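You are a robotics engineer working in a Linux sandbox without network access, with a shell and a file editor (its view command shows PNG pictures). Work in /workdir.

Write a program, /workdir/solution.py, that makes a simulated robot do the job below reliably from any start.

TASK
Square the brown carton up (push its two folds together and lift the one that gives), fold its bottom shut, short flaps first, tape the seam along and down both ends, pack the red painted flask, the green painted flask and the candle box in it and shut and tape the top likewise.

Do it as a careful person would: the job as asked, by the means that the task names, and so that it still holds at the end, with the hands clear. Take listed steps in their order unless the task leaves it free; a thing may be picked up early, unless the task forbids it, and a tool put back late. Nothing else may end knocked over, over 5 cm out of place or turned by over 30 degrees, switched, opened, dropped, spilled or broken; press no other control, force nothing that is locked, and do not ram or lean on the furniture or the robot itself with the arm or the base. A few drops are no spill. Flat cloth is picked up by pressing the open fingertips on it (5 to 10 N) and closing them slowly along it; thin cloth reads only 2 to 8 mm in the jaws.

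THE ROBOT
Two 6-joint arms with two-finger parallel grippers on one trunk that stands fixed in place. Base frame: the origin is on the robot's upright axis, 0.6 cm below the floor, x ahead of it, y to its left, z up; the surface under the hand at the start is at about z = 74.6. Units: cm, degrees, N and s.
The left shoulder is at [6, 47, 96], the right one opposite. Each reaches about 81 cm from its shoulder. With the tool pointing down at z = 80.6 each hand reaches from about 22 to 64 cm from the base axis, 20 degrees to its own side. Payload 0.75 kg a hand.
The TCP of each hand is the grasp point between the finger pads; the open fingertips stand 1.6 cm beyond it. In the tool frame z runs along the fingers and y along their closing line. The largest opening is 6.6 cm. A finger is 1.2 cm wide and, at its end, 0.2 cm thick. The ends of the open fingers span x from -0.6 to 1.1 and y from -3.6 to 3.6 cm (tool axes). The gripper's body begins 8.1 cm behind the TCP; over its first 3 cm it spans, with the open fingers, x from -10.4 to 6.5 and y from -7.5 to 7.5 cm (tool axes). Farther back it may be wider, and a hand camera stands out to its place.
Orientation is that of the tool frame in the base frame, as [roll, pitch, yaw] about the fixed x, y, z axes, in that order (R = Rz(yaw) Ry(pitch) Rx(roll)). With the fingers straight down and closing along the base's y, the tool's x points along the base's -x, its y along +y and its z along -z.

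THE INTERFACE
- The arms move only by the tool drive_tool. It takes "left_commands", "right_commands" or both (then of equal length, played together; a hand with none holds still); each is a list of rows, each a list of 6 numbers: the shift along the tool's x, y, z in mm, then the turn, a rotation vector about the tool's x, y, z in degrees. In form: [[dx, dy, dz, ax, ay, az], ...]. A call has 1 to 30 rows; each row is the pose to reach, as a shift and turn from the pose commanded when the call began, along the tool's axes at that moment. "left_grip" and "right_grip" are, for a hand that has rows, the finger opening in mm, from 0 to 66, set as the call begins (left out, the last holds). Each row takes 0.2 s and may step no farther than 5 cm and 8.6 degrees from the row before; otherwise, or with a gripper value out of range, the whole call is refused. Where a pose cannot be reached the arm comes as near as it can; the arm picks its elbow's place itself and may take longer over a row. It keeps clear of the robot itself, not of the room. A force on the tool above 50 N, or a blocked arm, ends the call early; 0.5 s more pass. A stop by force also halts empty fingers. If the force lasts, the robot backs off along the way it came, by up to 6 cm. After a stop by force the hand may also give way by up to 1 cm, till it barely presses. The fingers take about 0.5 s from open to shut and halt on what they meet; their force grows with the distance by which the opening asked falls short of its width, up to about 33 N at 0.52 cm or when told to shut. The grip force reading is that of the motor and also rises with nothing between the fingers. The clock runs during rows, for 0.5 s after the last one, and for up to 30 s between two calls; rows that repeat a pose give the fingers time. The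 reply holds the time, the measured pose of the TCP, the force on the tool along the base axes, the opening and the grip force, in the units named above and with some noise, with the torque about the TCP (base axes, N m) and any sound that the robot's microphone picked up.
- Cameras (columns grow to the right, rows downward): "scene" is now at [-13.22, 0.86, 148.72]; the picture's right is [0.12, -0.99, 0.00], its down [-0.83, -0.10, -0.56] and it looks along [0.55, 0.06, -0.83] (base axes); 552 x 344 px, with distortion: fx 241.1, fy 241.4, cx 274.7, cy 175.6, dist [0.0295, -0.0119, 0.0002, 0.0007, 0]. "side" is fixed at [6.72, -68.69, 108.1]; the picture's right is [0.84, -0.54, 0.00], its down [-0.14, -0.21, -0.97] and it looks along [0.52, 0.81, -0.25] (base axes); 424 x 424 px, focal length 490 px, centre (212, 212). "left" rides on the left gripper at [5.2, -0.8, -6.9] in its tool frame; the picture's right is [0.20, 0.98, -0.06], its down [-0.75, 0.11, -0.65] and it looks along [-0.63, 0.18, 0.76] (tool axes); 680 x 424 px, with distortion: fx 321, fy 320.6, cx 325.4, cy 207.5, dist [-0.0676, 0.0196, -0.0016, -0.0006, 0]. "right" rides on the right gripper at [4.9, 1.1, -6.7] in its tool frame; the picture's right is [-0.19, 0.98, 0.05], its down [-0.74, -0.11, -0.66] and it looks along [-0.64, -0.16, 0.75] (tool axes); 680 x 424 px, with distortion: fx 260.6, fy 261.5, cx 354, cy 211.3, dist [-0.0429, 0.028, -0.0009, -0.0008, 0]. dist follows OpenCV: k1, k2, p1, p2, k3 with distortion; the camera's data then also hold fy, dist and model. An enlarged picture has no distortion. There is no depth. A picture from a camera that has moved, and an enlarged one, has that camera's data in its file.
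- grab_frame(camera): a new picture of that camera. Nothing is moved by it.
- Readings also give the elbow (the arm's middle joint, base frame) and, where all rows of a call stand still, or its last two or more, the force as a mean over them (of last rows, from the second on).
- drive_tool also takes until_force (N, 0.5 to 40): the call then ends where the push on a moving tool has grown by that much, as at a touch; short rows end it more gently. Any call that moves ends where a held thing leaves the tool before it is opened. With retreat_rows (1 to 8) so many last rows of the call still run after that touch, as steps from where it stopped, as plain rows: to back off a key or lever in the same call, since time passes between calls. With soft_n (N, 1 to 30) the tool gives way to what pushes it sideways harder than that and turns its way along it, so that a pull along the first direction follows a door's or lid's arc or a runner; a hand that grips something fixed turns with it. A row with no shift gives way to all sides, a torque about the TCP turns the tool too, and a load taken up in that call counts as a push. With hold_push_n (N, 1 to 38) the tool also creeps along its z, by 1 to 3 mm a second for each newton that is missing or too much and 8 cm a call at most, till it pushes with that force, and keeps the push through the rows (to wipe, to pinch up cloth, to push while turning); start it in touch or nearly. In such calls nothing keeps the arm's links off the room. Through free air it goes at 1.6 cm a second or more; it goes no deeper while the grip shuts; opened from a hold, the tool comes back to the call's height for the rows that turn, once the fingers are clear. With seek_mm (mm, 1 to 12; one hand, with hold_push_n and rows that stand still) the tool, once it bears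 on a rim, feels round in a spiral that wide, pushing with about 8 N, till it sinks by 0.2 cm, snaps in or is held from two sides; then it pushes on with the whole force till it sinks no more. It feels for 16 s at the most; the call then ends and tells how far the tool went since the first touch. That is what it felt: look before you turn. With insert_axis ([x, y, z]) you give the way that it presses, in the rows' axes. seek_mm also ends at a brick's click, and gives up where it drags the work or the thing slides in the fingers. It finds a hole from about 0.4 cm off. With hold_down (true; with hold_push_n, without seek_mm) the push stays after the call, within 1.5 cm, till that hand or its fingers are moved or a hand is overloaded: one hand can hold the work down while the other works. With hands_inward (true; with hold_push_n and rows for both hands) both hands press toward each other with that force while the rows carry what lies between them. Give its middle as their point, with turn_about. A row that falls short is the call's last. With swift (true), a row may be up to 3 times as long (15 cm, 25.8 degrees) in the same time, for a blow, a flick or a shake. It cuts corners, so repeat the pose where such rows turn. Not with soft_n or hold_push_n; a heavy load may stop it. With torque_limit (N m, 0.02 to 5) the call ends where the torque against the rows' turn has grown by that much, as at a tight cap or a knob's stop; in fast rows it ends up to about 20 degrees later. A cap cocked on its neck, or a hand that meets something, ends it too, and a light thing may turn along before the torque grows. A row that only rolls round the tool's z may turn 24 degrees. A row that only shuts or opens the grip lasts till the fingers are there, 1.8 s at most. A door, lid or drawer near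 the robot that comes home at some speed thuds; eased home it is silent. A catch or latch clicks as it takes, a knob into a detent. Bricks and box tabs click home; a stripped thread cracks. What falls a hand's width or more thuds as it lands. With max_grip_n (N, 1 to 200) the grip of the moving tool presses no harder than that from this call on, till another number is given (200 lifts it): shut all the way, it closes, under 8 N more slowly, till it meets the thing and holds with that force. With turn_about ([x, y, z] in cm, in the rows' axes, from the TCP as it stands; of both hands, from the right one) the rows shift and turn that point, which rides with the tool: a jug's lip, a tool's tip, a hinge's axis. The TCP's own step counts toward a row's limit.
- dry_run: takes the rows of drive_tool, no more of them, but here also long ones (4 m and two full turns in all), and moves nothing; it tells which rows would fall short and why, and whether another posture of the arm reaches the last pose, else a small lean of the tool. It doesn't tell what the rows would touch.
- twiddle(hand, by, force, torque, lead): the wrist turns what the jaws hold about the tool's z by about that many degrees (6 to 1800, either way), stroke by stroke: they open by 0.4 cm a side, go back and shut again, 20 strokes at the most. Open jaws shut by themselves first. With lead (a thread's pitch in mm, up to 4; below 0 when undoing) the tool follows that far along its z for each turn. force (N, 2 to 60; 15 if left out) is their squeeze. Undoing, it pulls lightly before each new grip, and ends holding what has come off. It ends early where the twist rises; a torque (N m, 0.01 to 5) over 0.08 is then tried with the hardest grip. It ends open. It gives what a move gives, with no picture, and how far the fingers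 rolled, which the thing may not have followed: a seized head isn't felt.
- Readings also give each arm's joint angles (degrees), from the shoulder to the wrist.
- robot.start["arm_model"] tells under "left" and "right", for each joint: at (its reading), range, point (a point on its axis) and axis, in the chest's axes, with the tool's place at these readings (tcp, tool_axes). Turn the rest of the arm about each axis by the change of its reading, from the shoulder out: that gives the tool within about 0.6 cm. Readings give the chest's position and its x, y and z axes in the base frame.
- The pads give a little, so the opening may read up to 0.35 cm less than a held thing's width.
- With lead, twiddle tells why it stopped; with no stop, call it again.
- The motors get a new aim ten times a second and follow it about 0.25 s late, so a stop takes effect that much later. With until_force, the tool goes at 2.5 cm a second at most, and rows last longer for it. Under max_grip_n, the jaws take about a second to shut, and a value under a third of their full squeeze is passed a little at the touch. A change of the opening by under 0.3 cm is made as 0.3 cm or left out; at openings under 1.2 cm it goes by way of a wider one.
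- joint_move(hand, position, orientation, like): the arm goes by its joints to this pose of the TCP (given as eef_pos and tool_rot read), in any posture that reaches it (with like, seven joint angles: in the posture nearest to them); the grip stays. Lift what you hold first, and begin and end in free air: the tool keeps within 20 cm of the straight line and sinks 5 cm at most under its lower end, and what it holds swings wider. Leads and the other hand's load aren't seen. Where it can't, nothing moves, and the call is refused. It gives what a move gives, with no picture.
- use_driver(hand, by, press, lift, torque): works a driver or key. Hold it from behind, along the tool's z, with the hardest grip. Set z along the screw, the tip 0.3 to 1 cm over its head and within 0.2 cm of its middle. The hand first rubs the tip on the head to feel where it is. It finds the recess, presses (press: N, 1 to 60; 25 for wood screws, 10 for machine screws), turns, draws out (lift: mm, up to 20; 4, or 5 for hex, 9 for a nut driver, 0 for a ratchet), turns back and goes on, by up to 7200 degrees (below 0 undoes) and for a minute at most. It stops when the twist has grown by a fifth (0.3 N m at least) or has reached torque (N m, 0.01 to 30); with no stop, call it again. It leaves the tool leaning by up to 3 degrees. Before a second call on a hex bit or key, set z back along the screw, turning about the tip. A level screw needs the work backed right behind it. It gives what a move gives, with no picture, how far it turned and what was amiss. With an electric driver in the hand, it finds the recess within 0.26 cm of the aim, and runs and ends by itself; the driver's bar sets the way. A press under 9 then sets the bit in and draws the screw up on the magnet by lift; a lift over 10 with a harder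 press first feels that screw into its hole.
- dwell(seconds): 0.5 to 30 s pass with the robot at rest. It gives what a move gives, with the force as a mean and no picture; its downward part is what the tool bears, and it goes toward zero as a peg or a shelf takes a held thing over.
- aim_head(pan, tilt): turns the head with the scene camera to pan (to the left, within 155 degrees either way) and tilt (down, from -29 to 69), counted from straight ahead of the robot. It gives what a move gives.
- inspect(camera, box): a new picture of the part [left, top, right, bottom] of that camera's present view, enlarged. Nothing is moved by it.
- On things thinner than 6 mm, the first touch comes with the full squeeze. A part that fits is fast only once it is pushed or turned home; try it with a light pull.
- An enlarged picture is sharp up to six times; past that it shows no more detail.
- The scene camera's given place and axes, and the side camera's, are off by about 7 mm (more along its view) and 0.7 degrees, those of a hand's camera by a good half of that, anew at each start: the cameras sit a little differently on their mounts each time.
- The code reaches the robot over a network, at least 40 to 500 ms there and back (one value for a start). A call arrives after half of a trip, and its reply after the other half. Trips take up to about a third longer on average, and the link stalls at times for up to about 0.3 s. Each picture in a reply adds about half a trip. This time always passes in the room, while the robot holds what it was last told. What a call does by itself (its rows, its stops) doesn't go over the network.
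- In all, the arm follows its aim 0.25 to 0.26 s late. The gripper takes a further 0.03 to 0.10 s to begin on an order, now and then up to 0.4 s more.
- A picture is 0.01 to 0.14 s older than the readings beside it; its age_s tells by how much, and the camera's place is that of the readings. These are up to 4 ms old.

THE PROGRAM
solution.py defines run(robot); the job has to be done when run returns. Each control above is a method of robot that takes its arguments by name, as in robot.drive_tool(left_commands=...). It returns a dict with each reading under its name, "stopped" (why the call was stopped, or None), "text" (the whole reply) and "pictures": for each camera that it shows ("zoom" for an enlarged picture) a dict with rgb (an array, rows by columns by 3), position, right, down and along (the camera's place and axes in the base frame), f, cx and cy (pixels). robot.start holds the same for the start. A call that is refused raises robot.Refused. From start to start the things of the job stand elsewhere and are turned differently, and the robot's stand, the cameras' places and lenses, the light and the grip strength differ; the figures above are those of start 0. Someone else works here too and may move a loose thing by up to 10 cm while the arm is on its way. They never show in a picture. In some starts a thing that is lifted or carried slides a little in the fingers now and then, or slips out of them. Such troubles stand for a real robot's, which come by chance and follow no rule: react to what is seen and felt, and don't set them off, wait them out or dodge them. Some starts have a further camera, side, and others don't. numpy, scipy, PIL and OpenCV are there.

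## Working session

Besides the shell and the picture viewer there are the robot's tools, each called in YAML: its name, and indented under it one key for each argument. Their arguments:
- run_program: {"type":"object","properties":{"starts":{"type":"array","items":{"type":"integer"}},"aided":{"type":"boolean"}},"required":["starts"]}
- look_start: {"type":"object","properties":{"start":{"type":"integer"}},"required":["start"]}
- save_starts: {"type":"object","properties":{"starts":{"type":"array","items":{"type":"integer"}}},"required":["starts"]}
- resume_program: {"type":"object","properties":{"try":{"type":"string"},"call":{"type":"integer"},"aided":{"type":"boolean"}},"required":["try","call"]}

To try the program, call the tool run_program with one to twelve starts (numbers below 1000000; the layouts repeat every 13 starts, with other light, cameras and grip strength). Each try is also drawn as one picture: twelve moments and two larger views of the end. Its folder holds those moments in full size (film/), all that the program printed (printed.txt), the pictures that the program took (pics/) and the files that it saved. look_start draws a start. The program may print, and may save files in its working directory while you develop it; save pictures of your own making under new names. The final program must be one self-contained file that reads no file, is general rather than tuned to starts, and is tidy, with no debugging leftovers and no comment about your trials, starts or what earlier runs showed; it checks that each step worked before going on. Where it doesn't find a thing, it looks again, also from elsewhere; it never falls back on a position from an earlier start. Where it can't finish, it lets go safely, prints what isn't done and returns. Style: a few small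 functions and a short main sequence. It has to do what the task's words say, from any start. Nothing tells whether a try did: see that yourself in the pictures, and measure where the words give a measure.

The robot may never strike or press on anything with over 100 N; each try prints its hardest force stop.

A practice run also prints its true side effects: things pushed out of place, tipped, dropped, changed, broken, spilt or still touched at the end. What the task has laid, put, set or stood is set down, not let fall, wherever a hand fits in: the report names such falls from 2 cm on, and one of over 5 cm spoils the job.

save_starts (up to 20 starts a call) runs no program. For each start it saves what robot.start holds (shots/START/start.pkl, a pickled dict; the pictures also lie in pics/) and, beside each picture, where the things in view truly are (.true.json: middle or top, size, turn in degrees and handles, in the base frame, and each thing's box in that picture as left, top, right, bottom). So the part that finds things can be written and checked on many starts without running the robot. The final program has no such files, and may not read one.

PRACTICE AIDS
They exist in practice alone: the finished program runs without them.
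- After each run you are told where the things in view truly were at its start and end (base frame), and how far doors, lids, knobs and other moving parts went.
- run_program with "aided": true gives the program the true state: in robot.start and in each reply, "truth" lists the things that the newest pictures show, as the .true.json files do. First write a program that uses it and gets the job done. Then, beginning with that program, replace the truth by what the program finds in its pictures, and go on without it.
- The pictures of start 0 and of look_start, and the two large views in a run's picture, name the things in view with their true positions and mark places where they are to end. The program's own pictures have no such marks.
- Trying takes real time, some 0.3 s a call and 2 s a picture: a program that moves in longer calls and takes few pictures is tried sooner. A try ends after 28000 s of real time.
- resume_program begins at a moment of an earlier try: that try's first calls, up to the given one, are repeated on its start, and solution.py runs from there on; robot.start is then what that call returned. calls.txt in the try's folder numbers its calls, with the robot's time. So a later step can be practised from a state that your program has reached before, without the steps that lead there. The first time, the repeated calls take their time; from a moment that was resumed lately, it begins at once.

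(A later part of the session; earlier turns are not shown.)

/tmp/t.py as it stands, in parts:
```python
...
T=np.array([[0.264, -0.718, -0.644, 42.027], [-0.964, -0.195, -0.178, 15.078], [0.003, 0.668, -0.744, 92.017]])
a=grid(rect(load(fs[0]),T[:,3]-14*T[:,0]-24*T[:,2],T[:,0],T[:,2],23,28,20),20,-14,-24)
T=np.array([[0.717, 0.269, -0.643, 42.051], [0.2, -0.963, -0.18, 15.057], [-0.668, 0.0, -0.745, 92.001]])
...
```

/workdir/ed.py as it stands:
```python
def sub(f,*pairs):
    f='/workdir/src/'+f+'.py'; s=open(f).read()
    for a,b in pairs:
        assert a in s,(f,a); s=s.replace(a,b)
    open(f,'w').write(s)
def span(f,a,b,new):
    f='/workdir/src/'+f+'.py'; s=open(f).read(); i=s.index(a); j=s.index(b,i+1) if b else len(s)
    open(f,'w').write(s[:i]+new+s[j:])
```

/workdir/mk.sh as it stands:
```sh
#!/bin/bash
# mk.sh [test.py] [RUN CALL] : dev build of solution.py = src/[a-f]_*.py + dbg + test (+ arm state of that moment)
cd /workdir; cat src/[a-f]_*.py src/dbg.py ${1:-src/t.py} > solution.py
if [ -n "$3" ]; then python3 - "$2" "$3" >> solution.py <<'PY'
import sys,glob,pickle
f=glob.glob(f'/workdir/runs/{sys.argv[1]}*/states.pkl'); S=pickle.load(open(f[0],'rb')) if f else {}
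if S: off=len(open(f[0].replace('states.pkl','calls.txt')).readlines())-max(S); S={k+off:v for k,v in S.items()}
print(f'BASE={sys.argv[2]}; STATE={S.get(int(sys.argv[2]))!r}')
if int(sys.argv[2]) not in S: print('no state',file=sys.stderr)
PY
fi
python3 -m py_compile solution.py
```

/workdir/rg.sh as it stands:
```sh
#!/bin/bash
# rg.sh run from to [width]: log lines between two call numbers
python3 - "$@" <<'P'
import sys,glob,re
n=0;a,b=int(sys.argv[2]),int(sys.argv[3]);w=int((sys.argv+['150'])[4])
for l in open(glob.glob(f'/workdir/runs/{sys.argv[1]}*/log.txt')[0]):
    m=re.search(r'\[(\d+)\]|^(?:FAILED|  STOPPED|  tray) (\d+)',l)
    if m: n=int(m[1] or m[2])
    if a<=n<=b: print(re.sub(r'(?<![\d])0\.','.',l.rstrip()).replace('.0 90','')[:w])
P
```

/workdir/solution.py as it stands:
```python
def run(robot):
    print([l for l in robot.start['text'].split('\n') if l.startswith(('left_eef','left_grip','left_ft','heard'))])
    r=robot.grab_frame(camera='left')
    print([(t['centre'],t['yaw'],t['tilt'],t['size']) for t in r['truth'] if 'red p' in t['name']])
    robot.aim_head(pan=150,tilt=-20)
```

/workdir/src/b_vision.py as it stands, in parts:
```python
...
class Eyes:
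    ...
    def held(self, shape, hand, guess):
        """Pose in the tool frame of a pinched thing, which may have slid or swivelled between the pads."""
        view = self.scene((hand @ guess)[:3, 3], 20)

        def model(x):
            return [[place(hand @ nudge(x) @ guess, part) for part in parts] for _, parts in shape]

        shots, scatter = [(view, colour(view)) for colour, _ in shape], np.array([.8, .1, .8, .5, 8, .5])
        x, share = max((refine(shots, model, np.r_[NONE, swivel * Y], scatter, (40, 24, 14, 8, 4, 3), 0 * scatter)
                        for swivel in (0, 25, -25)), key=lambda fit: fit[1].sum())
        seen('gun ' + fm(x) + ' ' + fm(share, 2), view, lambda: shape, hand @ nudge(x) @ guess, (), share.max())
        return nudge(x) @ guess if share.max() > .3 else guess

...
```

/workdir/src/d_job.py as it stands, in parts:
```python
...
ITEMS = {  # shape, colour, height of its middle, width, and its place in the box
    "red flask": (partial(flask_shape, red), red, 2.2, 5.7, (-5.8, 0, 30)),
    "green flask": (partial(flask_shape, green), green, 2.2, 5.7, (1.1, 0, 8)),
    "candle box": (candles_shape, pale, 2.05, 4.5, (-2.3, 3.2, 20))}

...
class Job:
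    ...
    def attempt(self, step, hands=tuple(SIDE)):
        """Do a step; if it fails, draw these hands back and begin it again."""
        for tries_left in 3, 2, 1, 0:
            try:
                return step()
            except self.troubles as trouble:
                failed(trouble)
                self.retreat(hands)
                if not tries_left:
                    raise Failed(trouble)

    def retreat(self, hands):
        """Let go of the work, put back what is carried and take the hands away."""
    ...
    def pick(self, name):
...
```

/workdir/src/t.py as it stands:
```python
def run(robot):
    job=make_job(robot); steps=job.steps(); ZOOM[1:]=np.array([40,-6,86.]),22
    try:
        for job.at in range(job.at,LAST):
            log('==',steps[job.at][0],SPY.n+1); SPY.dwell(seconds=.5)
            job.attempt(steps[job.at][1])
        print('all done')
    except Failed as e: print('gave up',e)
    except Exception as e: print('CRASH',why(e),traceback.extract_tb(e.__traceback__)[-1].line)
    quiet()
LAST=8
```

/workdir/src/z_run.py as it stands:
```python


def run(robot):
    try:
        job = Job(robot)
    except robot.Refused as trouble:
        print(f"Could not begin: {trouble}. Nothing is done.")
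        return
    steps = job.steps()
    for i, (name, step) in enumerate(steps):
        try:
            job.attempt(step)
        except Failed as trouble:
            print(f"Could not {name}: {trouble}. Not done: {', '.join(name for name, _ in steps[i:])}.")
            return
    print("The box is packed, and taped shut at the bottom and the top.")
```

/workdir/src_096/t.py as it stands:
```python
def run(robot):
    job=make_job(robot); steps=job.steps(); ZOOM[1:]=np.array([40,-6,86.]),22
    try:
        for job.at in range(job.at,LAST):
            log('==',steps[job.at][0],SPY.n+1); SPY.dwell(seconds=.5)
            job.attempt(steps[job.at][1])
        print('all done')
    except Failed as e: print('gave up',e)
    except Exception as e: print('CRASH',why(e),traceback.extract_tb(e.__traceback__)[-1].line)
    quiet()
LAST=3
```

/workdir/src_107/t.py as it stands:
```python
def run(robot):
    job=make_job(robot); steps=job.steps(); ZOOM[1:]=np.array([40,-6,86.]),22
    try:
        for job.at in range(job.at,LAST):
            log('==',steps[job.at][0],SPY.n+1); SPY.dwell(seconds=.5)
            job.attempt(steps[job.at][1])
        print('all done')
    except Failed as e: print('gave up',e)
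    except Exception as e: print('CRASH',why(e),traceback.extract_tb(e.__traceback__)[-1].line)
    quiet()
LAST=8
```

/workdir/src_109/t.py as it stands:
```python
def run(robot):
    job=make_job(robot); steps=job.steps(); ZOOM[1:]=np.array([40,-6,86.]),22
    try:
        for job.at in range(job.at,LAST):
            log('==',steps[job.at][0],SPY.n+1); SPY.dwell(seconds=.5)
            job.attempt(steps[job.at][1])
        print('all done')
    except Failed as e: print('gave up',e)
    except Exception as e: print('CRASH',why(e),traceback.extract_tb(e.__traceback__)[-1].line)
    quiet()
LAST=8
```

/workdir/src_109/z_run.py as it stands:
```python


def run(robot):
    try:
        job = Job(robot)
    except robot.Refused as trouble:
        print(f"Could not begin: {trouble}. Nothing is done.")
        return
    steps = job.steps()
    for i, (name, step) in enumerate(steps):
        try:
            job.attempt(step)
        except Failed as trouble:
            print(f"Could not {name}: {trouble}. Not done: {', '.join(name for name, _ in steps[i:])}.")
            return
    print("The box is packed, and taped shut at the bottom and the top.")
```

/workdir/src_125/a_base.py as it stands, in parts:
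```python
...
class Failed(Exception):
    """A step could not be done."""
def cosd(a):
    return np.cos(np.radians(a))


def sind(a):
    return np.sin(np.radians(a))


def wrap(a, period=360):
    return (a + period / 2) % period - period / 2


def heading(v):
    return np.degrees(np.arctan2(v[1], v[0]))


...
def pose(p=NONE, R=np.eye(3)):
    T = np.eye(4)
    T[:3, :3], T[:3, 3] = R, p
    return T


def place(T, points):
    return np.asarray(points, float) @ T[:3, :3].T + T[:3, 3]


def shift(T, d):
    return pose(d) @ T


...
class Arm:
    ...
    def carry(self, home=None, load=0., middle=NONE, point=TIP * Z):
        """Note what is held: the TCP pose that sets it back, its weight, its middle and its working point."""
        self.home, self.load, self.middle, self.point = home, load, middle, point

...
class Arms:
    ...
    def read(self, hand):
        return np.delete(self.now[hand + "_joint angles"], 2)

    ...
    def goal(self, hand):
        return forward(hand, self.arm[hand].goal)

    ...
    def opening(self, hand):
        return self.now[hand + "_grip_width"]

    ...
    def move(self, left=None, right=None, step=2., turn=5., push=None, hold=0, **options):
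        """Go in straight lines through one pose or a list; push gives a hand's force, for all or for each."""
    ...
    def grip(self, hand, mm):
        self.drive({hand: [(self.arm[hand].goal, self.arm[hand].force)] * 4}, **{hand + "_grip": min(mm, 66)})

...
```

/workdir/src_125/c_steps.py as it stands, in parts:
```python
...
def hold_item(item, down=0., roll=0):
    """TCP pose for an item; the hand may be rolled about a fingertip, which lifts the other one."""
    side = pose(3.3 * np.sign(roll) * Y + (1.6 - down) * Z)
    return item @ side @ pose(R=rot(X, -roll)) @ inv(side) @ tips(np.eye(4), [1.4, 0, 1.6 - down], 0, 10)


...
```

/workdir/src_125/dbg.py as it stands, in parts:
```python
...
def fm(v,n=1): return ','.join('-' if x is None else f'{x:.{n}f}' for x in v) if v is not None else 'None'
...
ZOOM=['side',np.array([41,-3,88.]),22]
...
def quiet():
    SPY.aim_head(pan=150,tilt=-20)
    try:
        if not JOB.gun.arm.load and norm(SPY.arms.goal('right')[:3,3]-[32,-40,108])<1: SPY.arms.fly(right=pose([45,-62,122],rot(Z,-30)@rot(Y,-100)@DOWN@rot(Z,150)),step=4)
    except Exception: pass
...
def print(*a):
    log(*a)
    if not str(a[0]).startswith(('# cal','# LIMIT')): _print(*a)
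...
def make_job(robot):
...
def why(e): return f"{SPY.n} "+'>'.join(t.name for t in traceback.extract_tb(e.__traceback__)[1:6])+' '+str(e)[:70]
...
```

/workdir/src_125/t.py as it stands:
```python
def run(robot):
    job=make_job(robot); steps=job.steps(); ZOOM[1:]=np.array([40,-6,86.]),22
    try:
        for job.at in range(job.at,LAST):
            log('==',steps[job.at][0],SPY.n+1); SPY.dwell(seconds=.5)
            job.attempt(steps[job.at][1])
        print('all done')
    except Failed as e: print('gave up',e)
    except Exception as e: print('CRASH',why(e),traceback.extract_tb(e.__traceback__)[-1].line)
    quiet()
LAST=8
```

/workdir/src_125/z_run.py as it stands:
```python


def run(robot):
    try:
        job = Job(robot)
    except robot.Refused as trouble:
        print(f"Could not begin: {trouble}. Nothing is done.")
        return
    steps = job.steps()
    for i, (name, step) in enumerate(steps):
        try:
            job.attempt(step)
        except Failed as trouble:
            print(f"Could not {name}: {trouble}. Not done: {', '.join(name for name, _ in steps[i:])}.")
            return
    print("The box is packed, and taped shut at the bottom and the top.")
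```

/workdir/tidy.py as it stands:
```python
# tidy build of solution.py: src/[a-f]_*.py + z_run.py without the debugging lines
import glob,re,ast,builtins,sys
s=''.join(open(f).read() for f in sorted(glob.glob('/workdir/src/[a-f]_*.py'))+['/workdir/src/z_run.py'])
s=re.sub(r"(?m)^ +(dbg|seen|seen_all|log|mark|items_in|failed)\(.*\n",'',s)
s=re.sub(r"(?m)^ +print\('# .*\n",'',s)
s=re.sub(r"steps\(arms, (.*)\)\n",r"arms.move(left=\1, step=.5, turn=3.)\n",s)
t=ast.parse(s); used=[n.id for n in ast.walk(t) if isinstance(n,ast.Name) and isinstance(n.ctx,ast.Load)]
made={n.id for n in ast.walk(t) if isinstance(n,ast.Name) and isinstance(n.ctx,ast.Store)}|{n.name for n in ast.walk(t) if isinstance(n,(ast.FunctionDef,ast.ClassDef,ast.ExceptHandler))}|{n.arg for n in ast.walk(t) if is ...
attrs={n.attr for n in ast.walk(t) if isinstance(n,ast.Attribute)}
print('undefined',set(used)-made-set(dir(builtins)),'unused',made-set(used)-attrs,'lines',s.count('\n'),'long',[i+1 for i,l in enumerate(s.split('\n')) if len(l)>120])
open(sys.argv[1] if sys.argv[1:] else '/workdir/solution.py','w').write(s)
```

```bash
cd /workdir && ./rg.sh 126_start125 355 400 130 | grep -v "^# [rgc][era]"; cat > src/t3.py <<'E'
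def run(robot):
    job=make_job(robot); a=job.arms; ZOOM[0]=None
    try:
        job.pick('red flask'); it=a.arm['left'].home@inv(hold_item(pose(),2.2)); base=pose([38,45,job.spot[2,3]],it[:3,:3])
        def at(z,roll): return hold_item(base@pose((z+1.6*cosd(roll)+2.3*abs(sind(roll)))*Z,rot(X,roll)),2.2)
        def tr():
            SPY.grab_frame(camera='left'); return SPY.truth['red painted flask']
        sg=max((1,-1),key=lambda s:at(0,s*30)[0,2])
        for h,roll in [(0,30),(-.3,30),(.3,30),(.6,30),(0,13),(.6,13),(-.3,30),(0,30),(.3,30),(.6,30),(.9,30),(-.3,13)]:
            a.move(left=at(5,sg*roll)); a.move(left=at(h,sg*roll),step=.7); t=tr(); g=a.opening('left'); s=f"h{h} r{roll} g{g} in {fm(place(inv(a.at('left')),t['centre']))} z{t['centre'][2]-base[2,3]:.1f} t{t['tilt']}"
            a.arm['left'].carry(); a.grip('left',66); t=tr(); s+=f" open z{t['centre'][2]-base[2,3]:.1f} t{t['tilt']}"
            a.move(left=at(h,sg*roll)@pose(-3.2*Z),step=.7); t=tr(); s+=f" back z{t['centre'][2]-base[2,3]:.1f} t{t['tilt']} {fm(place(inv(base),t['centre'])[:2])}"; print(s)
            a.move(left=at(7,0)); t=tr(); T=pose(t['centre'],rot(Z,heading(base[:3,0])+wrap(t['yaw']-heading(base[:3,0]),180)))
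            a.move(left=[hold_item(T@pose(y*Y),d,r) for y,d,r in((.5,-3,18),(.5,.7,18),(-.6,1.2,18),(-.6,1.4,0),(-.6,2.2,0))],step=.5,turn=3.); a.grip('left',0); a.arm['left'].carry(a.goal('left'),2); a.move(left=shift(a.goal('left'),4*Z),step=.8)
    except Exception as e: print('END',why(e))
    quiet()
E
./mk.sh src/t3.py 126_start125 $(grep -m1 "== pick" runs/126_start125/log.txt | cut -d' ' -f3); grep -m1 "== pick" runs/126_start125/log.txt
```

```text
splayed [357] C 46.3,3.4,78.6 -34 t0,0,0,-97 l-.0,-.1,.0 r.1,.2,-.2
# box [363] 41.8,-2.8,83.4 145 (91,-51,1,1) s.94
== pick 363
# inside [365] 41.8,-2.8,83.4 145 (90,-51,0,0) s.00
  items red 15.4,-22.9,-7.4 31 0; gre 9.5,-28.8,-7.4 26 0; can 1.7,-33.6,-7.5 56 0;
# area 0 0 0
# confirm -.3,-.0 .41
  tray 378 c 59.6,25.7,75.9 111 t0; g 50.5,26.2,76.0 -99 t0; o 51.3,25.8,74.7 -90 t0; r 41.7,24.9,76.0 91 t0; miss .0,.3,-.1
# first grip 6.08
lifted 6.17 in 1.1,.2,1.1 tilt 0 low 5.3 [385] C 46.5,3.2,78.6 -35 t0,0,0,-51 l.1,.1,-.1 r-.1,-.0,.0
  tray 386 c 59.5,25.7,75.9 111 t0; g 50.3,26.2,76.0 -99 t0; o 50.9,25.8,74.7 -91 t0; r 41.6,24.9,81.1 91 t0; miss .1,.1,-.1
above in 1.5,.1,1.4 tilt 47 low 20.2 [390] l-.1,-.0,.3
half in [392] l.2,-.2,.1
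down [394] C 46.5,3.2,78.6 -34 l.0,-.2,.6
out [398] t0,0,0,-50 l.1,.2,-.4
== pick 363
```

resume_program:
  try: "126_start125"
  call: 363
  aided: true

```text
start 125: the program ran to its end; ended at 867 s after 25 calls; force stops 1, the hardest at 53 N; side effects: the hand isn't clear of gift red; picture: runs/131_start125/film.png
truly, at the start (base frame, cm): brown carton middle [47.0, -7.4, 74.0], turned -95.0 degrees; red painted flask middle [42.3, 24.7, 76.0], turned 86.0 degrees; brown carton inside top [43.0, -7.0, 81.7], turned -95.0 degrees; green painted flask middle [50.5, 26.2, 76.0], turned -99.0 degrees; candle box middle [59.6, 25.7, 75.9], turned 111.0 degrees; order tray middle [51.3, 25.8, 74.7], turned -90.0 degrees; brown carton left bottom flap middle [39.2, -4.2, 74.7], turned to 0.0 degrees (shut 90.0, open 0.0); brown carton front bottom flap middle [38.6, -6.7, 74.0], turned to 0.0 degrees (shut 90.0, open 0.0); brown carton back bottom flap middle [37.4, -21.6, 74.9], turned to 0.0 degrees (shut 90.0, open 0.0); brown carton left wall middle [47.2, -4.9, 74.7], turned to 2.0 degrees (shut 90.0, open 0.0); brown carton back wall middle [45.7, -22.3, 74.9], turned to 178.0 degrees (shut 90.0, open 0.0); brown carton left top flap middle [55.2, -5.6, 74.7], turned to 0.0 degrees (shut 90.0, open 0.0); brown carton front top flap middle [55.3, -8.1, 74.0], turned to 0.0 degrees (shut 90.0, open 0.0); brown carton back top flap middle [54.1, -23.0, 74.9], turned to 0.0 degrees (shut 90.0, open 0.0); checked cloth middle [66.7, 50.1, 75.9], its own corners [[73.4, 50.1, 76.9], [72.6, 42.5, 74.0], [73.1, 44.5, 76.7], [62.0, 60.7, 73.9]], 22% lying open; red tape gun middle [49.1, -42.2, 76.8], turned 50.0 degrees
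truly, at the end (base frame, cm): brown carton middle [50.2, 3.3, 78.0], turned -27.0 degrees; red painted flask middle [41.8, 25.0, 76.0], turned 88.0 degrees; green painted flask middle [50.3, 26.1, 76.0], turned -99.0 degrees; candle box middle [59.5, 25.6, 75.9], turned 111.0 degrees; order tray middle [51.0, 25.7, 74.7], turned -91.0 degrees; brown carton left top flap middle [39.7, 5.8, 88.8], turned to 0.1 degrees (shut 90.0, open 0.0); brown carton front top flap middle [52.1, 7.0, 85.2], turned to 1.3 degrees (shut 90.0, open 0.0); brown carton left wall middle [37.8, 2.2, 81.9], turned to 92.1 degrees (shut 90.0, open 0.0); brown carton left bottom flap middle [40.2, -1.6, 78.3], turned to 88.6 degrees (shut 90.0, open 0.0); brown carton front bottom flap middle [47.3, -2.2, 74.0], turned to 59.5 degrees (shut 90.0, open 0.0); brown carton back wall middle [43.6, -8.2, 85.8], turned to 87.9 degrees (shut 90.0, open 0.0); brown carton right top flap middle [57.8, -3.6, 88.8], turned to -0.1 degrees (shut 90.0, open 0.0); brown carton right bottom flap middle [51.6, -7.2, 78.1], turned to 88.9 degrees (shut 90.0, open 0.0); brown carton back bottom flap middle [43.1, -9.1, 78.3], turned to 51.6 degrees (shut 90.0, open 0.0); brown carton right wall middle [55.9, -7.2, 81.9], turned to 92.1 degrees (shut 90.0, open 0.0); checked cloth middle [66.7, 50.1, 75.9], its own corners [[73.4, 50.1, 76.9], [72.6, 42.5, 74.0], [73.1, 44.5, 76.7], [62.0, 60.7, 73.9]], 22% lying open
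truly, parts that move: brown carton left bottom flap turns from 90 (shut) to 0 (open) degrees: 0 at the start, 0 to 90 on the way, 88.6 at the end; brown carton front bottom flap turns from 90 (shut) to 0 (open) degrees: 0 at the start, 0 to 90.3 on the way, 59.5 at the end; brown carton back bottom flap turns from 90 (shut) to 0 (open) degrees: 0 at the start, 0 to 90.3 on the way, 51.6 at the end; brown carton left wall turns from 90 (shut) to 0 (open) degrees: 2 at the start, 2 to 92.4 on the way, 92.1 at the end; brown carton back wall turns from 90 (shut) to 0 (open) degrees: 178 at the start, 87.6 to 178 on the way, 87.9 at the end; brown carton left top flap turns from 90 (shut) to 0 (open) degrees: 0 at the start, 0 to 0.1 on the way, 0.1 at the end; brown carton front top flap turns from 90 (shut) to 0 (open) degrees: 0 at the start, 0 to 1.3 on the way, 1.3 at the end; brown carton back top flap turns from 90 (shut) to 0 (open) degrees: 0 at the start, -0.6 to 2.9 on the way, -0.5 at the end
END 384 pick>pick_item>move>drive>drive stopped in row 5 (left hand): the held thing left the tool; the comman
```

```bash
cd /workdir && ./rg.sh 129 0 230 150 | head -24
```

```text
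# gun -.2,-.0,.1,.0,-.8,-.0 .00,.09 [183] 56.8,-15.3,109.4 -7 () s.09
  p 186 z-4 felt .0 miss 3.9,-.6,.2 F .5 slip -.4,1.1,-3.8 6 g2.23 G31.7
roll -12,-0,-8 0 felt False miss 3.9,-.6,.2 F .5 [186] C 45.3,1.5,86.0 145 W91 b90,90,90,90 t0,0,1,0 l-.2,-.2,-.0 r-2.9,2.7,.2 slip -.4,1.1,-3.8 6 g2.
# gun -.4,-.0,.4,.0,1.3,.0 .00,.08 [188] 57.7,-15.8,100.0 130 () s.08
  p 190 z-4 felt .0 miss 4.8,-.8,.3 F .1 slip -.5,.9,-3.8 6 g2.22 G31.9
roll -12,-0,-8 0 felt False miss 4.8,-.8,.3 F .1 [190] C 45.4,1.5,86.0 145 t0,0,2,0 l-.1,-.1,-.0 r-3.5,3.4,.3 slip -.5,.9,-3.8 6 g2.22
# gun -.2,-.0,.3,-.0,.4,.0 .00,.08 [192] 57.5,-15.8,100.1 138 () s.08
  p 194 z-4 felt .0 miss 4.2,-.7,.5 F .2 slip -.4,1.1,-3.8 7 g2.22 G31.8
roll -12,-0,-8 1.3 felt False miss 4.2,-.7,.5 F .2 [194] r-3.1,3.0,.5 slip -.4,1.1,-3.8 7 g2.22
# gun .1,-.0,.4,.0,1.6,.0 .00,.09 [196] 57.8,-15.5,100.4 130 () s.09
  p 198 z-4 felt -.0 miss 4.2,-1.0,1.0 F .1 slip -.4,.9,-3.8 6 g2.22 G31.4
roll -12,-0,-8 -1.3 felt False miss 4.2,-1.0,1.0 F .1 [198] C 45.4,1.6,86.0 145 t0,0,2,-1 l-.0,-.0,-.1 r-2.9,3.2,1.0 slip -.4,.9,-3.8 6 g2.22
# gun -.1,-.0,.4,.0,2.7,.0 .00,.08 [200] 57.7,-15.6,100.1 124 () s.08
# gun -.2,-.0,.4,.0,-.5,-.0 .00,.09 [203] 55.0,-14.0,105.7 147 () s.09
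roll -6,1,-15 0 felt False miss .0,.6,-1.8 F .3 [207] C 45.4,1.5,86.0 145 l-.0,-.1,-.0 r-.4,-.5,-1.8 slip -.5,1.0,-3.8 7 g2.22
# gun -.1,-.0,.3,.0,1.3,.0 .00,.09 [209] 54.9,-14.0,106.3 139 () s.09
roll -6,1,-15 0 felt False miss -.1,.8,-2.0 F .5 [212] r-.3,-.7,-2.0 slip -.4,1.0,-3.8 6 g2.22
# gun -.1,-.0,.4,.0,2.1,.0 .00,.12 [214] 55.1,-13.9,106.3 136 () s.12
roll -6,1,-15 1.3 felt False miss -.3,.7,-1.9 F .1 [218] t0,0,2,0 l-.1,-.1,-.0 r-.2,-.7,-1.9 slip -.4,1.0,-3.7 6 g2.22
# gun -.2,-.0,.4,.0,.7,.0 .00,.09 [220] 55.1,-14.1,106.2 140 () s.09
roll -6,1,-15 -1.3 felt False miss .0,.6,-2.0 F .4 [224] r-.4,-.5,-2.0 slip -.4,1.0,-3.8 6 g2.22
# gun -.3,-.0,.3,.0,3.0,.0 .00,.09 [226] 55.1,-13.9,105.9 132 () s.09
END 226 tape>roll the tape did not stick
```

```bash
cd /workdir && sed -i 's/scatter, (40, 24, 14, 8, 4, 3), 0 \* scatter)/scatter, (40, 24, 14, 8, 4, 3))/' src/b_vision.py; sed -n 238,246p runs/125_start125/calls.txt | tr '\n' ';'; ./mk.sh src/t3.py 126_start125 363
```

```text
238 616.3 s drive_tool;239 616.5 s inspect;240 617.2 s inspect;241 621.2 s drive_tool;242 621.4 s grab_frame;243 625.0 s drive_tool;244 625.2 s inspect;245 627.8 s inspect;246 628.1 s inspect;
```

resume_program:
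  try: "125_start125"
  call: 244
  aided: true

```text
start 125: the program ran to its end; ended at 672 s after 26 calls; force stops 0; side effects: gift red is still touched; picture: runs/132_start125/film.png
truly, at the start (base frame, cm): brown carton middle [47.0, -7.4, 74.0], turned -95.0 degrees; red painted flask middle [42.3, 24.7, 76.0], turned 86.0 degrees; brown carton inside top [43.0, -7.0, 81.7], turned -95.0 degrees; green painted flask middle [50.5, 26.2, 76.0], turned -99.0 degrees; candle box middle [59.6, 25.7, 75.9], turned 111.0 degrees; order tray middle [51.3, 25.8, 74.7], turned -90.0 degrees; brown carton left bottom flap middle [39.2, -4.2, 74.7], turned to 0.0 degrees (shut 90.0, open 0.0); brown carton front bottom flap middle [38.6, -6.7, 74.0], turned to 0.0 degrees (shut 90.0, open 0.0); brown carton back bottom flap middle [37.4, -21.6, 74.9], turned to 0.0 degrees (shut 90.0, open 0.0); brown carton left wall middle [47.2, -4.9, 74.7], turned to 2.0 degrees (shut 90.0, open 0.0); brown carton back wall middle [45.7, -22.3, 74.9], turned to 178.0 degrees (shut 90.0, open 0.0); brown carton left top flap middle [55.2, -5.6, 74.7], turned to 0.0 degrees (shut 90.0, open 0.0); brown carton front top flap middle [55.3, -8.1, 74.0], turned to 0.0 degrees (shut 90.0, open 0.0); brown carton back top flap middle [54.1, -23.0, 74.9], turned to 0.0 degrees (shut 90.0, open 0.0); checked cloth middle [66.7, 50.1, 75.9], its own corners [[73.4, 50.1, 76.9], [72.6, 42.5, 74.0], [73.1, 44.5, 76.7], [62.0, 60.7, 73.9]], 22% lying open; red tape gun middle [49.1, -42.2, 76.8], turned 50.0 degrees
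truly, at the end (base frame, cm): brown carton middle [46.1, 3.3, 78.6], turned -33.0 degrees; red painted flask middle [38.3, 44.4, 81.8], turned 91.0 degrees; brown carton inside top [41.9, -3.2, 74.6], turned -33.0 degrees; green painted flask middle [50.1, 26.2, 76.0], turned -99.0 degrees; candle box middle [59.3, 25.7, 75.9], turned 110.0 degrees; order tray middle [50.8, 25.8, 74.7], turned -91.0 degrees; checked cloth middle [66.7, 50.1, 75.9], its own corners [[73.4, 50.1, 76.9], [72.6, 42.5, 74.0], [73.1, 44.5, 76.7], [62.0, 60.7, 73.9]], 22% lying open; brown carton front top flap middle [46.1, 3.3, 87.0], turned to 0.1 degrees (shut 90.0, open 0.0); brown carton left top flap middle [33.4, 2.3, 86.6], turned to 0.0 degrees (shut 90.0, open 0.0); brown carton left wall middle [33.4, 2.3, 78.6], turned to 89.7 degrees (shut 90.0, open 0.0); brown carton left bottom flap middle [36.6, 0.2, 74.4], turned to 89.9 degrees (shut 90.0, open 0.0); brown carton front bottom flap middle [44.0, 0.0, 74.0], turned to 90.2 degrees (shut 90.0, open 0.0)
truly, parts that move: brown carton left bottom flap turns from 90 (shut) to 0 (open) degrees: 0 at the start, 0 to 93.4 on the way, 89.9 at the end; brown carton front bottom flap turns from 90 (shut) to 0 (open) degrees: 0 at the start, -0.1 to 90.5 on the way, 90.2 at the end; brown carton back bottom flap turns from 90 (shut) to 0 (open) degrees: 0 at the start, -9.2 to 90.3 on the way, 90.2 at the end; brown carton left wall turns from 90 (shut) to 0 (open) degrees: 2 at the start, 2 to 135 on the way, 89.7 at the end; brown carton back wall turns from 90 (shut) to 0 (open) degrees: 178 at the start, 45 to 178 on the way, 90.3 at the end; brown carton left top flap turns from 90 (shut) to 0 (open) degrees: 0 at the start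, 0 to 0 on the way, 0 at the end; brown carton front top flap turns from 90 (shut) to 0 (open) degrees: 0 at the start, -2.9 to 5.6 on the way, 0.1 at the end; brown carton back top flap turns from 90 (shut) to 0 (open) degrees: 0 at the start, -96.8 to 4.3 on the way, -49.9 at the end
  TXT 386 left hand out of reach, : row 11 (row 11: joint 6 at its end (1 is at the shoulder); short by 0.6 cm and 1.0 degrees)
END 386 move>drive>drive the place is out of reach
```

```bash
cd /workdir && sed -i 's/sg=max/sg=min/; s/pose(\[38,45,/pose([49,46,/' src/t3.py; ./mk.sh src/t3.py 126_start125 363
```

```text
(no output)
```

resume_program:
  try: "125_start125"
  call: 244
  aided: true

```text
start 125: the program ran to its end; ended at 905 s after 169 calls; force stops 0; side effects: gift red is still touched; picture: runs/133_start125/film.png
truly, at the start (base frame, cm): brown carton middle [47.0, -7.4, 74.0], turned -95.0 degrees; red painted flask middle [42.3, 24.7, 76.0], turned 86.0 degrees; brown carton inside top [43.0, -7.0, 81.7], turned -95.0 degrees; green painted flask middle [50.5, 26.2, 76.0], turned -99.0 degrees; candle box middle [59.6, 25.7, 75.9], turned 111.0 degrees; order tray middle [51.3, 25.8, 74.7], turned -90.0 degrees; brown carton left bottom flap middle [39.2, -4.2, 74.7], turned to 0.0 degrees (shut 90.0, open 0.0); brown carton front bottom flap middle [38.6, -6.7, 74.0], turned to 0.0 degrees (shut 90.0, open 0.0); brown carton back bottom flap middle [37.4, -21.6, 74.9], turned to 0.0 degrees (shut 90.0, open 0.0); brown carton left wall middle [47.2, -4.9, 74.7], turned to 2.0 degrees (shut 90.0, open 0.0); brown carton back wall middle [45.7, -22.3, 74.9], turned to 178.0 degrees (shut 90.0, open 0.0); brown carton left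 top flap middle [55.2, -5.6, 74.7], turned to 0.0 degrees (shut 90.0, open 0.0); brown carton front top flap middle [55.3, -8.1, 74.0], turned to 0.0 degrees (shut 90.0, open 0.0); brown carton back top flap middle [54.1, -23.0, 74.9], turned to 0.0 degrees (shut 90.0, open 0.0); checked cloth middle [66.7, 50.1, 75.9], its own corners [[73.4, 50.1, 76.9], [72.6, 42.5, 74.0], [73.1, 44.5, 76.7], [62.0, 60.7, 73.9]], 22% lying open; red tape gun middle [49.1, -42.2, 76.8], turned 50.0 degrees
truly, at the end (base frame, cm): brown carton middle [46.1, 3.3, 78.6], turned -33.0 degrees; red painted flask middle [48.8, 46.4, 79.8], turned 84.0 degrees; brown carton inside top [41.9, -3.2, 74.6], turned -33.0 degrees; green painted flask middle [50.1, 26.2, 76.0], turned -99.0 degrees; candle box middle [59.4, 25.7, 75.9], turned 111.0 degrees; checked cloth middle [66.7, 50.1, 75.9], its own corners [[73.4, 50.1, 76.9], [72.6, 42.5, 74.0], [73.1, 44.5, 76.7], [62.0, 60.7, 73.9]], 22% lying open; order tray middle [50.8, 25.7, 74.7], turned -91.0 degrees; brown carton front top flap middle [46.1, 3.3, 87.0], turned to 0.1 degrees (shut 90.0, open 0.0)
truly, parts that move: brown carton left bottom flap turns from 90 (shut) to 0 (open) degrees: 0 at the start, 0 to 89.9 on the way, 89.9 at the end; brown carton front bottom flap turns from 90 (shut) to 0 (open) degrees: 0 at the start, 0 to 90.2 on the way, 90.2 at the end; brown carton back bottom flap turns from 90 (shut) to 0 (open) degrees: 0 at the start, 0 to 90.2 on the way, 90.2 at the end; brown carton left wall turns from 90 (shut) to 0 (open) degrees: 2 at the start, 2 to 89.7 on the way, 89.7 at the end; brown carton back wall turns from 90 (shut) to 0 (open) degrees: 178 at the start, 90.3 to 178 on the way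, 90.3 at the end; brown carton left top flap turns from 90 (shut) to 0 (open) degrees: 0 at the start, 0 to 0 on the way, 0 at the end; brown carton front top flap turns from 90 (shut) to 0 (open) degrees: 0 at the start, 0 to 0.1 on the way, 0.1 at the end; brown carton back top flap turns from 90 (shut) to 0 (open) degrees: 0 at the start, -49.9 to 0 on the way, -49.9 at the end
h0 r30 g6.08 in 0.9,0.0,1.0 z2.9 t30 open z2.6 t25 back z1.4 t0 0.2,-1.4
h-0.3 r30 g6.17 in 1.4,0.2,0.5 z2.8 t31 open z2.5 t24 back z2.8 t32 -0.2,0.4
h0.3 r30 g6.17 in 1.6,0.2,0.3 z3.0 t31 open z2.5 t23 back z1.4 t0 -0.6,-1.2
h0.6 r30 g6.17 in 1.4,0.2,0.5 z3.2 t31 open z2.4 t20 back z1.4 t0 -0.2,-1.1
h0 r13 g6.17 in 1.4,0.3,0.5 z2.1 t14 open z1.8 t7 back z1.4 t0 -0.2,-0.3
h0.6 r13 g6.17 in 1.3,0.2,0.6 z2.7 t14 open z1.7 t4 back z1.4 t0 0.0,-0.2
h-0.3 r30 g6.17 in 1.5,0.2,1.1 z2.7 t30 open z2.6 t25 back z2.9 t36 -0.5,0.4
h0 r30 g6.17 in 1.2,0.2,0.6 z2.8 t30 open z2.6 t24 back z1.4 t0 -0.1,-1.0
h0.3 r30 g6.17 in 1.4,0.2,0.8 z3.0 t30 open z2.5 t23 back z1.4 t0 -0.4,-1.3
h0.6 r30 g6.17 in 1.2,0.2,0.6 z3.1 t31 open z2.4 t22 back z1.4 t0 -0.2,-1.0
h0.9 r30 g6.17 in 1.4,0.3,0.6 z3.3 t31 open z1.4 t0 back z1.4 t0 -0.1,-0.9
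h-0.3 r13 g6.17 in 1.3,0.2,0.5 z2.1 t14 open z1.6 t3 back z1.4 t0 -0.1,-0.1
```

```bash
cd /workdir && python3 - <<'E'
exec(open('/workdir/ed.py').read())
sub('d_job',("(-5.8, 0, 30)","(-5.6, .5, 30)"),("(1.1, 0, 8)","(1.1, .2, 8)"),("(-2.3, 3.2, 20)","(-2.3, 3.3, 20)"),
("""                if not tries_left:
                    raise Failed(trouble)
""","""                if not tries_left:
                    raise Failed(trouble)
                print(f"Trying again at {self.arms.now['time_s']:.0f} s: {trouble}.")
"""))
E
python3 tidy.py && cp -r src src_134 && cp solution.py sol_134.py
```

```text
undefined set() unused {'_', '__init__', 'run'} lines 1472 long []
```

run_program:
  starts: [136,137,138,139,140,141,142,143,144,145,146,147]

```text
start 136: the program ran to its end; ended at 1079 s after 466 calls; force stops 0; side effects: none; picture: runs/134_start136/film.png
truly, at the start (base frame, cm): brown carton middle [41.9, -7.6, 74.7], turned -68.0 degrees; red painted flask middle [51.0, 27.0, 76.7], turned 68.0 degrees; brown carton inside top [38.2, -9.1, 82.4], turned -68.0 degrees; green painted flask middle [42.5, 28.6, 76.7], turned -96.0 degrees; candle box middle [57.7, 25.7, 76.6], turned 85.0 degrees; brown carton left bottom flap middle [33.5, -8.3, 75.4], turned to 0.0 degrees (shut 90.0, open 0.0); brown carton left wall middle [40.9, -5.3, 75.4], turned to 2.0 degrees (shut 90.0, open 0.0); brown carton front bottom flap middle [34.1, -10.8, 74.7], turned to 0.0 degrees (shut 90.0, open 0.0); brown carton left top flap middle [48.3, -2.3, 75.4], turned to 0.0 degrees (shut 90.0, open 0.0); brown carton front top flap middle [49.6, -4.5, 74.7], turned to 0.0 degrees (shut 90.0, open 0.0); order tray middle [50.0, 25.6, 75.4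], turned -101.0 degrees; brown carton back bottom flap middle [39.6, -24.7, 75.6], turned to 0.0 degrees (shut 90.0, open 0.0); brown carton back wall middle [47.4, -21.6, 75.6], turned to 178.0 degrees (shut 90.0, open 0.0); brown carton right bottom flap middle [40.9, -26.9, 75.0], turned to -0.0 degrees (shut 90.0, open 0.0); brown carton right wall middle [48.4, -23.9, 75.0], turned to 2.0 degrees (shut 90.0, open 0.0); brown carton back top flap middle [55.2, -18.5, 75.6], turned to 0.0 degrees (shut 90.0, open 0.0)
truly, at the end (base frame, cm): brown carton middle [45.4, 3.3, 79.3], turned -35.0 degrees; red painted flask middle [46.7, -6.6, 76.8], turned 57.0 degrees; brown carton inside top [41.0, -3.0, 75.3], turned -35.0 degrees; green painted flask middle [40.3, -2.5, 76.7], turned 59.0 degrees; candle box middle [44.1, -3.8, 79.7], turned 53.0 degrees; red tape gun middle [45.4, -42.2, 77.4], turned -50.0 degrees; order tray middle [49.9, 25.6, 75.4], turned -101.0 degrees; brown carton back top flap middle [38.7, -6.2, 83.8], turned to 90.3 degrees (shut 90.0, open 0.0); brown carton back wall middle [36.5, -9.3, 79.3], turned to 90.0 degrees (shut 90.0, open 0.0); brown carton right top flap middle [46.2, -6.7, 83.5], turned to 90.0 degrees (shut 90.0, open 0.0)
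truly, parts that move: brown carton left bottom flap turns from 90 (shut) to 0 (open) degrees: 0 at the start, 0 to 91.1 on the way, 89.7 at the end; brown carton left wall turns from 90 (shut) to 0 (open) degrees: 2 at the start, 2 to 135 on the way, 90 at the end; brown carton front bottom flap turns from 90 (shut) to 0 (open) degrees: 0 at the start, -1.8 to 90.4 on the way, 90 at the end; brown carton left top flap turns from 90 (shut) to 0 (open) degrees: 0 at the start, -0.5 to 105.2 on the way, 90 at the end; brown carton front top flap turns from 90 (shut) to 0 (open) degrees: 0 at the start, -1.4 to 90.5 on the way, 90.3 at the end; brown carton back bottom flap turns from 90 (shut) to 0 (open) degrees: 0 at the start, -10.6 to 90.3 on the way, 90 at the end; brown carton back wall turns from 90 (shut) to 0 (open) degrees: 178 at the start, 45 to 178 on the way, 90 at the end; brown carton right bottom flap turns from 90 (shut) to 0 (open) degrees: -0 at the start, -0.1 to 106.5 on the way, 89.7 at the end
The box is packed, and taped shut at the bottom and the top.

start 137: the program ran to its end; ended at 1222 s after 530 calls; force stops 0; side effects: none; picture: runs/134_start137/film.png
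truly, at the start (base frame, cm): brown carton middle [39.1, -0.7, 73.3], turned -103.0 degrees; red painted flask middle [29.8, 24.0, 75.2], turned 99.0 degrees; brown carton inside top [35.2, 0.2, 81.0], turned -103.0 degrees; green painted flask middle [37.6, 24.7, 75.2], turned -76.0 degrees; candle box middle [44.9, 27.3, 75.1], turned 88.0 degrees; brown carton back wall middle [35.8, -15.3, 74.2], turned to 178.0 degrees (shut 90.0, open 0.0); brown carton back bottom flap middle [27.7, -13.5, 74.2], turned to 0.0 degrees (shut 90.0, open 0.0); brown carton front bottom flap middle [30.9, 1.1, 73.3], turned to 0.0 degrees (shut 90.0, open 0.0); brown carton left wall middle [39.6, 1.8, 74.0], turned to 2.0 degrees (shut 90.0, open 0.0); brown carton left bottom flap middle [31.8, 3.5, 74.0], turned to 0.0 degrees (shut 90.0, open 0.0); brown carton right wall middle [35.3, -17.8, 73.6], turned to 2.0 degrees (shut 90.0, open 0.0); brown carton right bottom flap middle [27.5, -16.0, 73.6], turned to -0.0 degrees (shut 90.0, open 0.0); brown carton back top flap middle [44.0, -17.1, 74.2], turned to 0.0 degrees (shut 90.0, open 0.0); brown carton front top flap middle [47.3, -2.5, 73.3], turned to 0.0 degrees (shut 90.0, open 0.0); brown carton left top flap middle [47.4, 0.0, 74.0], turned to 0.0 degrees (shut 90.0, open 0.0); brown carton right top flap middle [43.1, -19.5, 73.6], turned to -0.0 degrees (shut 90.0, open 0.0)
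truly, at the end (base frame, cm): brown carton middle [44.7, 3.8, 77.9], turned -36.0 degrees; red painted flask middle [46.1, -6.2, 75.5], turned 53.0 degrees; brown carton inside top [40.3, -2.5, 73.9], turned -36.0 degrees; green painted flask middle [39.9, -1.8, 75.3], turned -118.0 degrees; candle box middle [42.4, -3.8, 78.4], turned 48.0 degrees; red tape gun middle [47.4, -36.2, 76.0], turned 31.0 degrees; order tray middle [37.8, 25.7, 73.9], turned -78.0 degrees; checked cloth middle [53.1, 54.8, 75.2], its own corners [[59.8, 55.4, 76.2], [59.7, 47.8, 73.3], [60.0, 49.8, 76.0], [47.5, 64.9, 73.2]], 22% lying open; brown carton back top flap middle [38.3, -5.8, 82.4], turned to 90.3 degrees (shut 90.0, open 0.0); brown carton back wall middle [36.1, -9.0, 77.9], turned to 91.5 degrees (shut 90.0, open 0.0)
truly, parts that move: brown carton back wall turns from 90 (shut) to 0 (open) degrees: 178 at the start, 45 to 178 on the way, 91.5 at the end; brown carton back bottom flap turns from 90 (shut) to 0 (open) degrees: 0 at the start, -11.4 to 90.3 on the way, 90 at the end; brown carton front bottom flap turns from 90 (shut) to 0 (open) degrees: 0 at the start, -1 to 90.6 on the way, 90 at the end; brown carton left wall turns from 90 (shut) to 0 (open) degrees: 2 at the start, 2 to 135 on the way, 88.5 at the end; brown carton left bottom flap turns from 90 (shut) to 0 (open) degrees: 0 at the start, 0 to 97 on the way, 89.7 at the end; brown carton right wall turns from 90 (shut) to 0 (open) degrees: 2 at the start, 2 to 135 on the way, 88.5 at the end; brown carton right bottom flap turns from 90 (shut) to 0 (open) degrees: -0 at the start, -0.1 to 106.6 on the way, 89.7 at the end; brown carton back top flap turns from 90 (shut) to 0 (open) degrees: 0 at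 the start, -98.1 to 90.3 on the way, 90.3 at the end
Trying again at 540 s: the place is out of reach.
The box is packed, and taped shut at the bottom and the top.

start 138: the program ran to its end; ended at 528 s after 215 calls; force stops 0; side effects: none; picture: runs/134_start138/film.png
truly, at the start (base frame, cm): brown carton middle [47.0, -7.4, 74.0], turned -95.0 degrees; red painted flask middle [42.3, 24.7, 76.0], turned 86.0 degrees; brown carton inside top [43.0, -7.0, 81.7], turned -95.0 degrees; green painted flask middle [50.5, 26.2, 76.0], turned -99.0 degrees; candle box middle [59.6, 25.7, 75.9], turned 111.0 degrees; order tray middle [51.3, 25.8, 74.7], turned -90.0 degrees; brown carton left bottom flap middle [39.2, -4.2, 74.7], turned to 0.0 degrees (shut 90.0, open 0.0); brown carton front bottom flap middle [38.6, -6.7, 74.0], turned to 0.0 degrees (shut 90.0, open 0.0); brown carton back bottom flap middle [37.4, -21.6, 74.9], turned to 0.0 degrees (shut 90.0, open 0.0); brown carton right bottom flap middle [37.5, -24.1, 74.3], turned to -0.0 degrees (shut 90.0, open 0.0); brown carton left wall middle [47.2, -4.9, 74.7], turned to 2.0 degrees (shut 90.0, open 0.0); brown carton back wall middle [45.7, -22.3, 74.9], turned to 178.0 degrees (shut 90.0, open 0.0); brown carton right wall middle [45.5, -24.8, 74.3], turned to 2.0 degrees (shut 90.0, open 0.0); brown carton left top flap middle [55.2, -5.6, 74.7], turned to 0.0 degrees (shut 90.0, open 0.0); brown carton front top flap middle [55.3, -8.1, 74.0], turned to 0.0 degrees (shut 90.0, open 0.0); brown carton back top flap middle [54.1, -23.0, 74.9], turned to 0.0 degrees (shut 90.0, open 0.0)
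truly, at the end (base frame, cm): brown carton middle [40.9, -1.6, 86.0], turned 133.0 degrees; red painted flask middle [42.3, 24.7, 76.0], turned 86.0 degrees; brown carton inside top [35.3, -6.8, 90.0], turned 133.0 degrees; green painted flask middle [50.5, 26.2, 76.0], turned -99.0 degrees; candle box middle [59.6, 25.7, 75.9], turned 111.0 degrees; brown carton back bottom flap middle [28.8, -11.3, 94.4], turned to -2.2 degrees (shut 90.0, open 0.0); brown carton left bottom flap middle [41.0, -12.6, 93.7], turned to 23.4 degrees (shut 90.0, open 0.0); brown carton left wall middle [41.9, -13.8, 86.0], turned to 85.4 degrees (shut 90.0, open 0.0); red tape gun middle [49.1, -42.2, 76.8], turned 50.0 degrees; brown carton back wall middle [28.9, -11.2, 86.0], turned to 94.6 degrees (shut 90.0, open 0.0); brown carton left top flap middle [41.9, -13.8, 78.0], turned to 0.0 degrees (shut 90.0, open 0.0); order tray middle [51.3, 25.8, 74.7], turned -90.0 degrees; brown carton front bottom flap middle [40.9, -1.6, 94.4], turned to 0.7 degrees (shut 90.0, open 0.0); brown carton right bottom flap middle [29.9, -1.3, 92.5], turned to 53.4 degrees (shut 90.0, open 0.0); brown carton back top flap middle [29.0, -11.2, 77.6], turned to 0.8 degrees (shut 90.0, open 0.0); brown carton right wall middle [27.9, 1.0, 86.0], turned to 85.4 degrees (shut 90.0, open 0.0)
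truly, parts that move: brown carton left bottom flap turns from 90 (shut) to 0 (open) degrees: 0 at the start, 0 to 58.9 on the way, 23.4 at the end; brown carton front bottom flap turns from 90 (shut) to 0 (open) degrees: 0 at the start, -1.8 to 2.1 on the way, 0.7 at the end; brown carton back bottom flap turns from 90 (shut) to 0 (open) degrees: 0 at the start, -11.4 to 2.9 on the way, -2.2 at the end; brown carton right bottom flap turns from 90 (shut) to 0 (open) degrees: -0 at the start, -0 to 105.8 on the way, 53.4 at the end; brown carton left wall turns from 90 (shut) to 0 (open) degrees: 2 at the start, 2 to 135 on the way, 85.4 at the end; brown carton back wall turns from 90 (shut) to 0 (open) degrees: 178 at the start, 45 to 178 on the way, 94.6 at the end; brown carton right wall turns from 90 (shut) to 0 (open) degrees: 2 at the start, 2 to 135 on the way, 85.4 at the end; brown carton left top flap turns from 90 (shut) to 0 (open) degrees: 0 at the start, 0 to 0 on the way, 0 at the end
Trying again at 322 s: the fingers missed the flap.
Trying again at 391 s: the fingers missed the flap.
Trying again at 459 s: the fingers missed the flap.
Could not shut and tape the bottom: the fingers missed the flap. Not done: shut and tape the bottom, turn it over, pack the red flask, pack the green flask, pack the candle box, shut and tape the top.

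start 139: the program ran to its end; ended at 1024 s after 445 calls; force stops 0; side effects: none; picture: runs/134_start139/film.png
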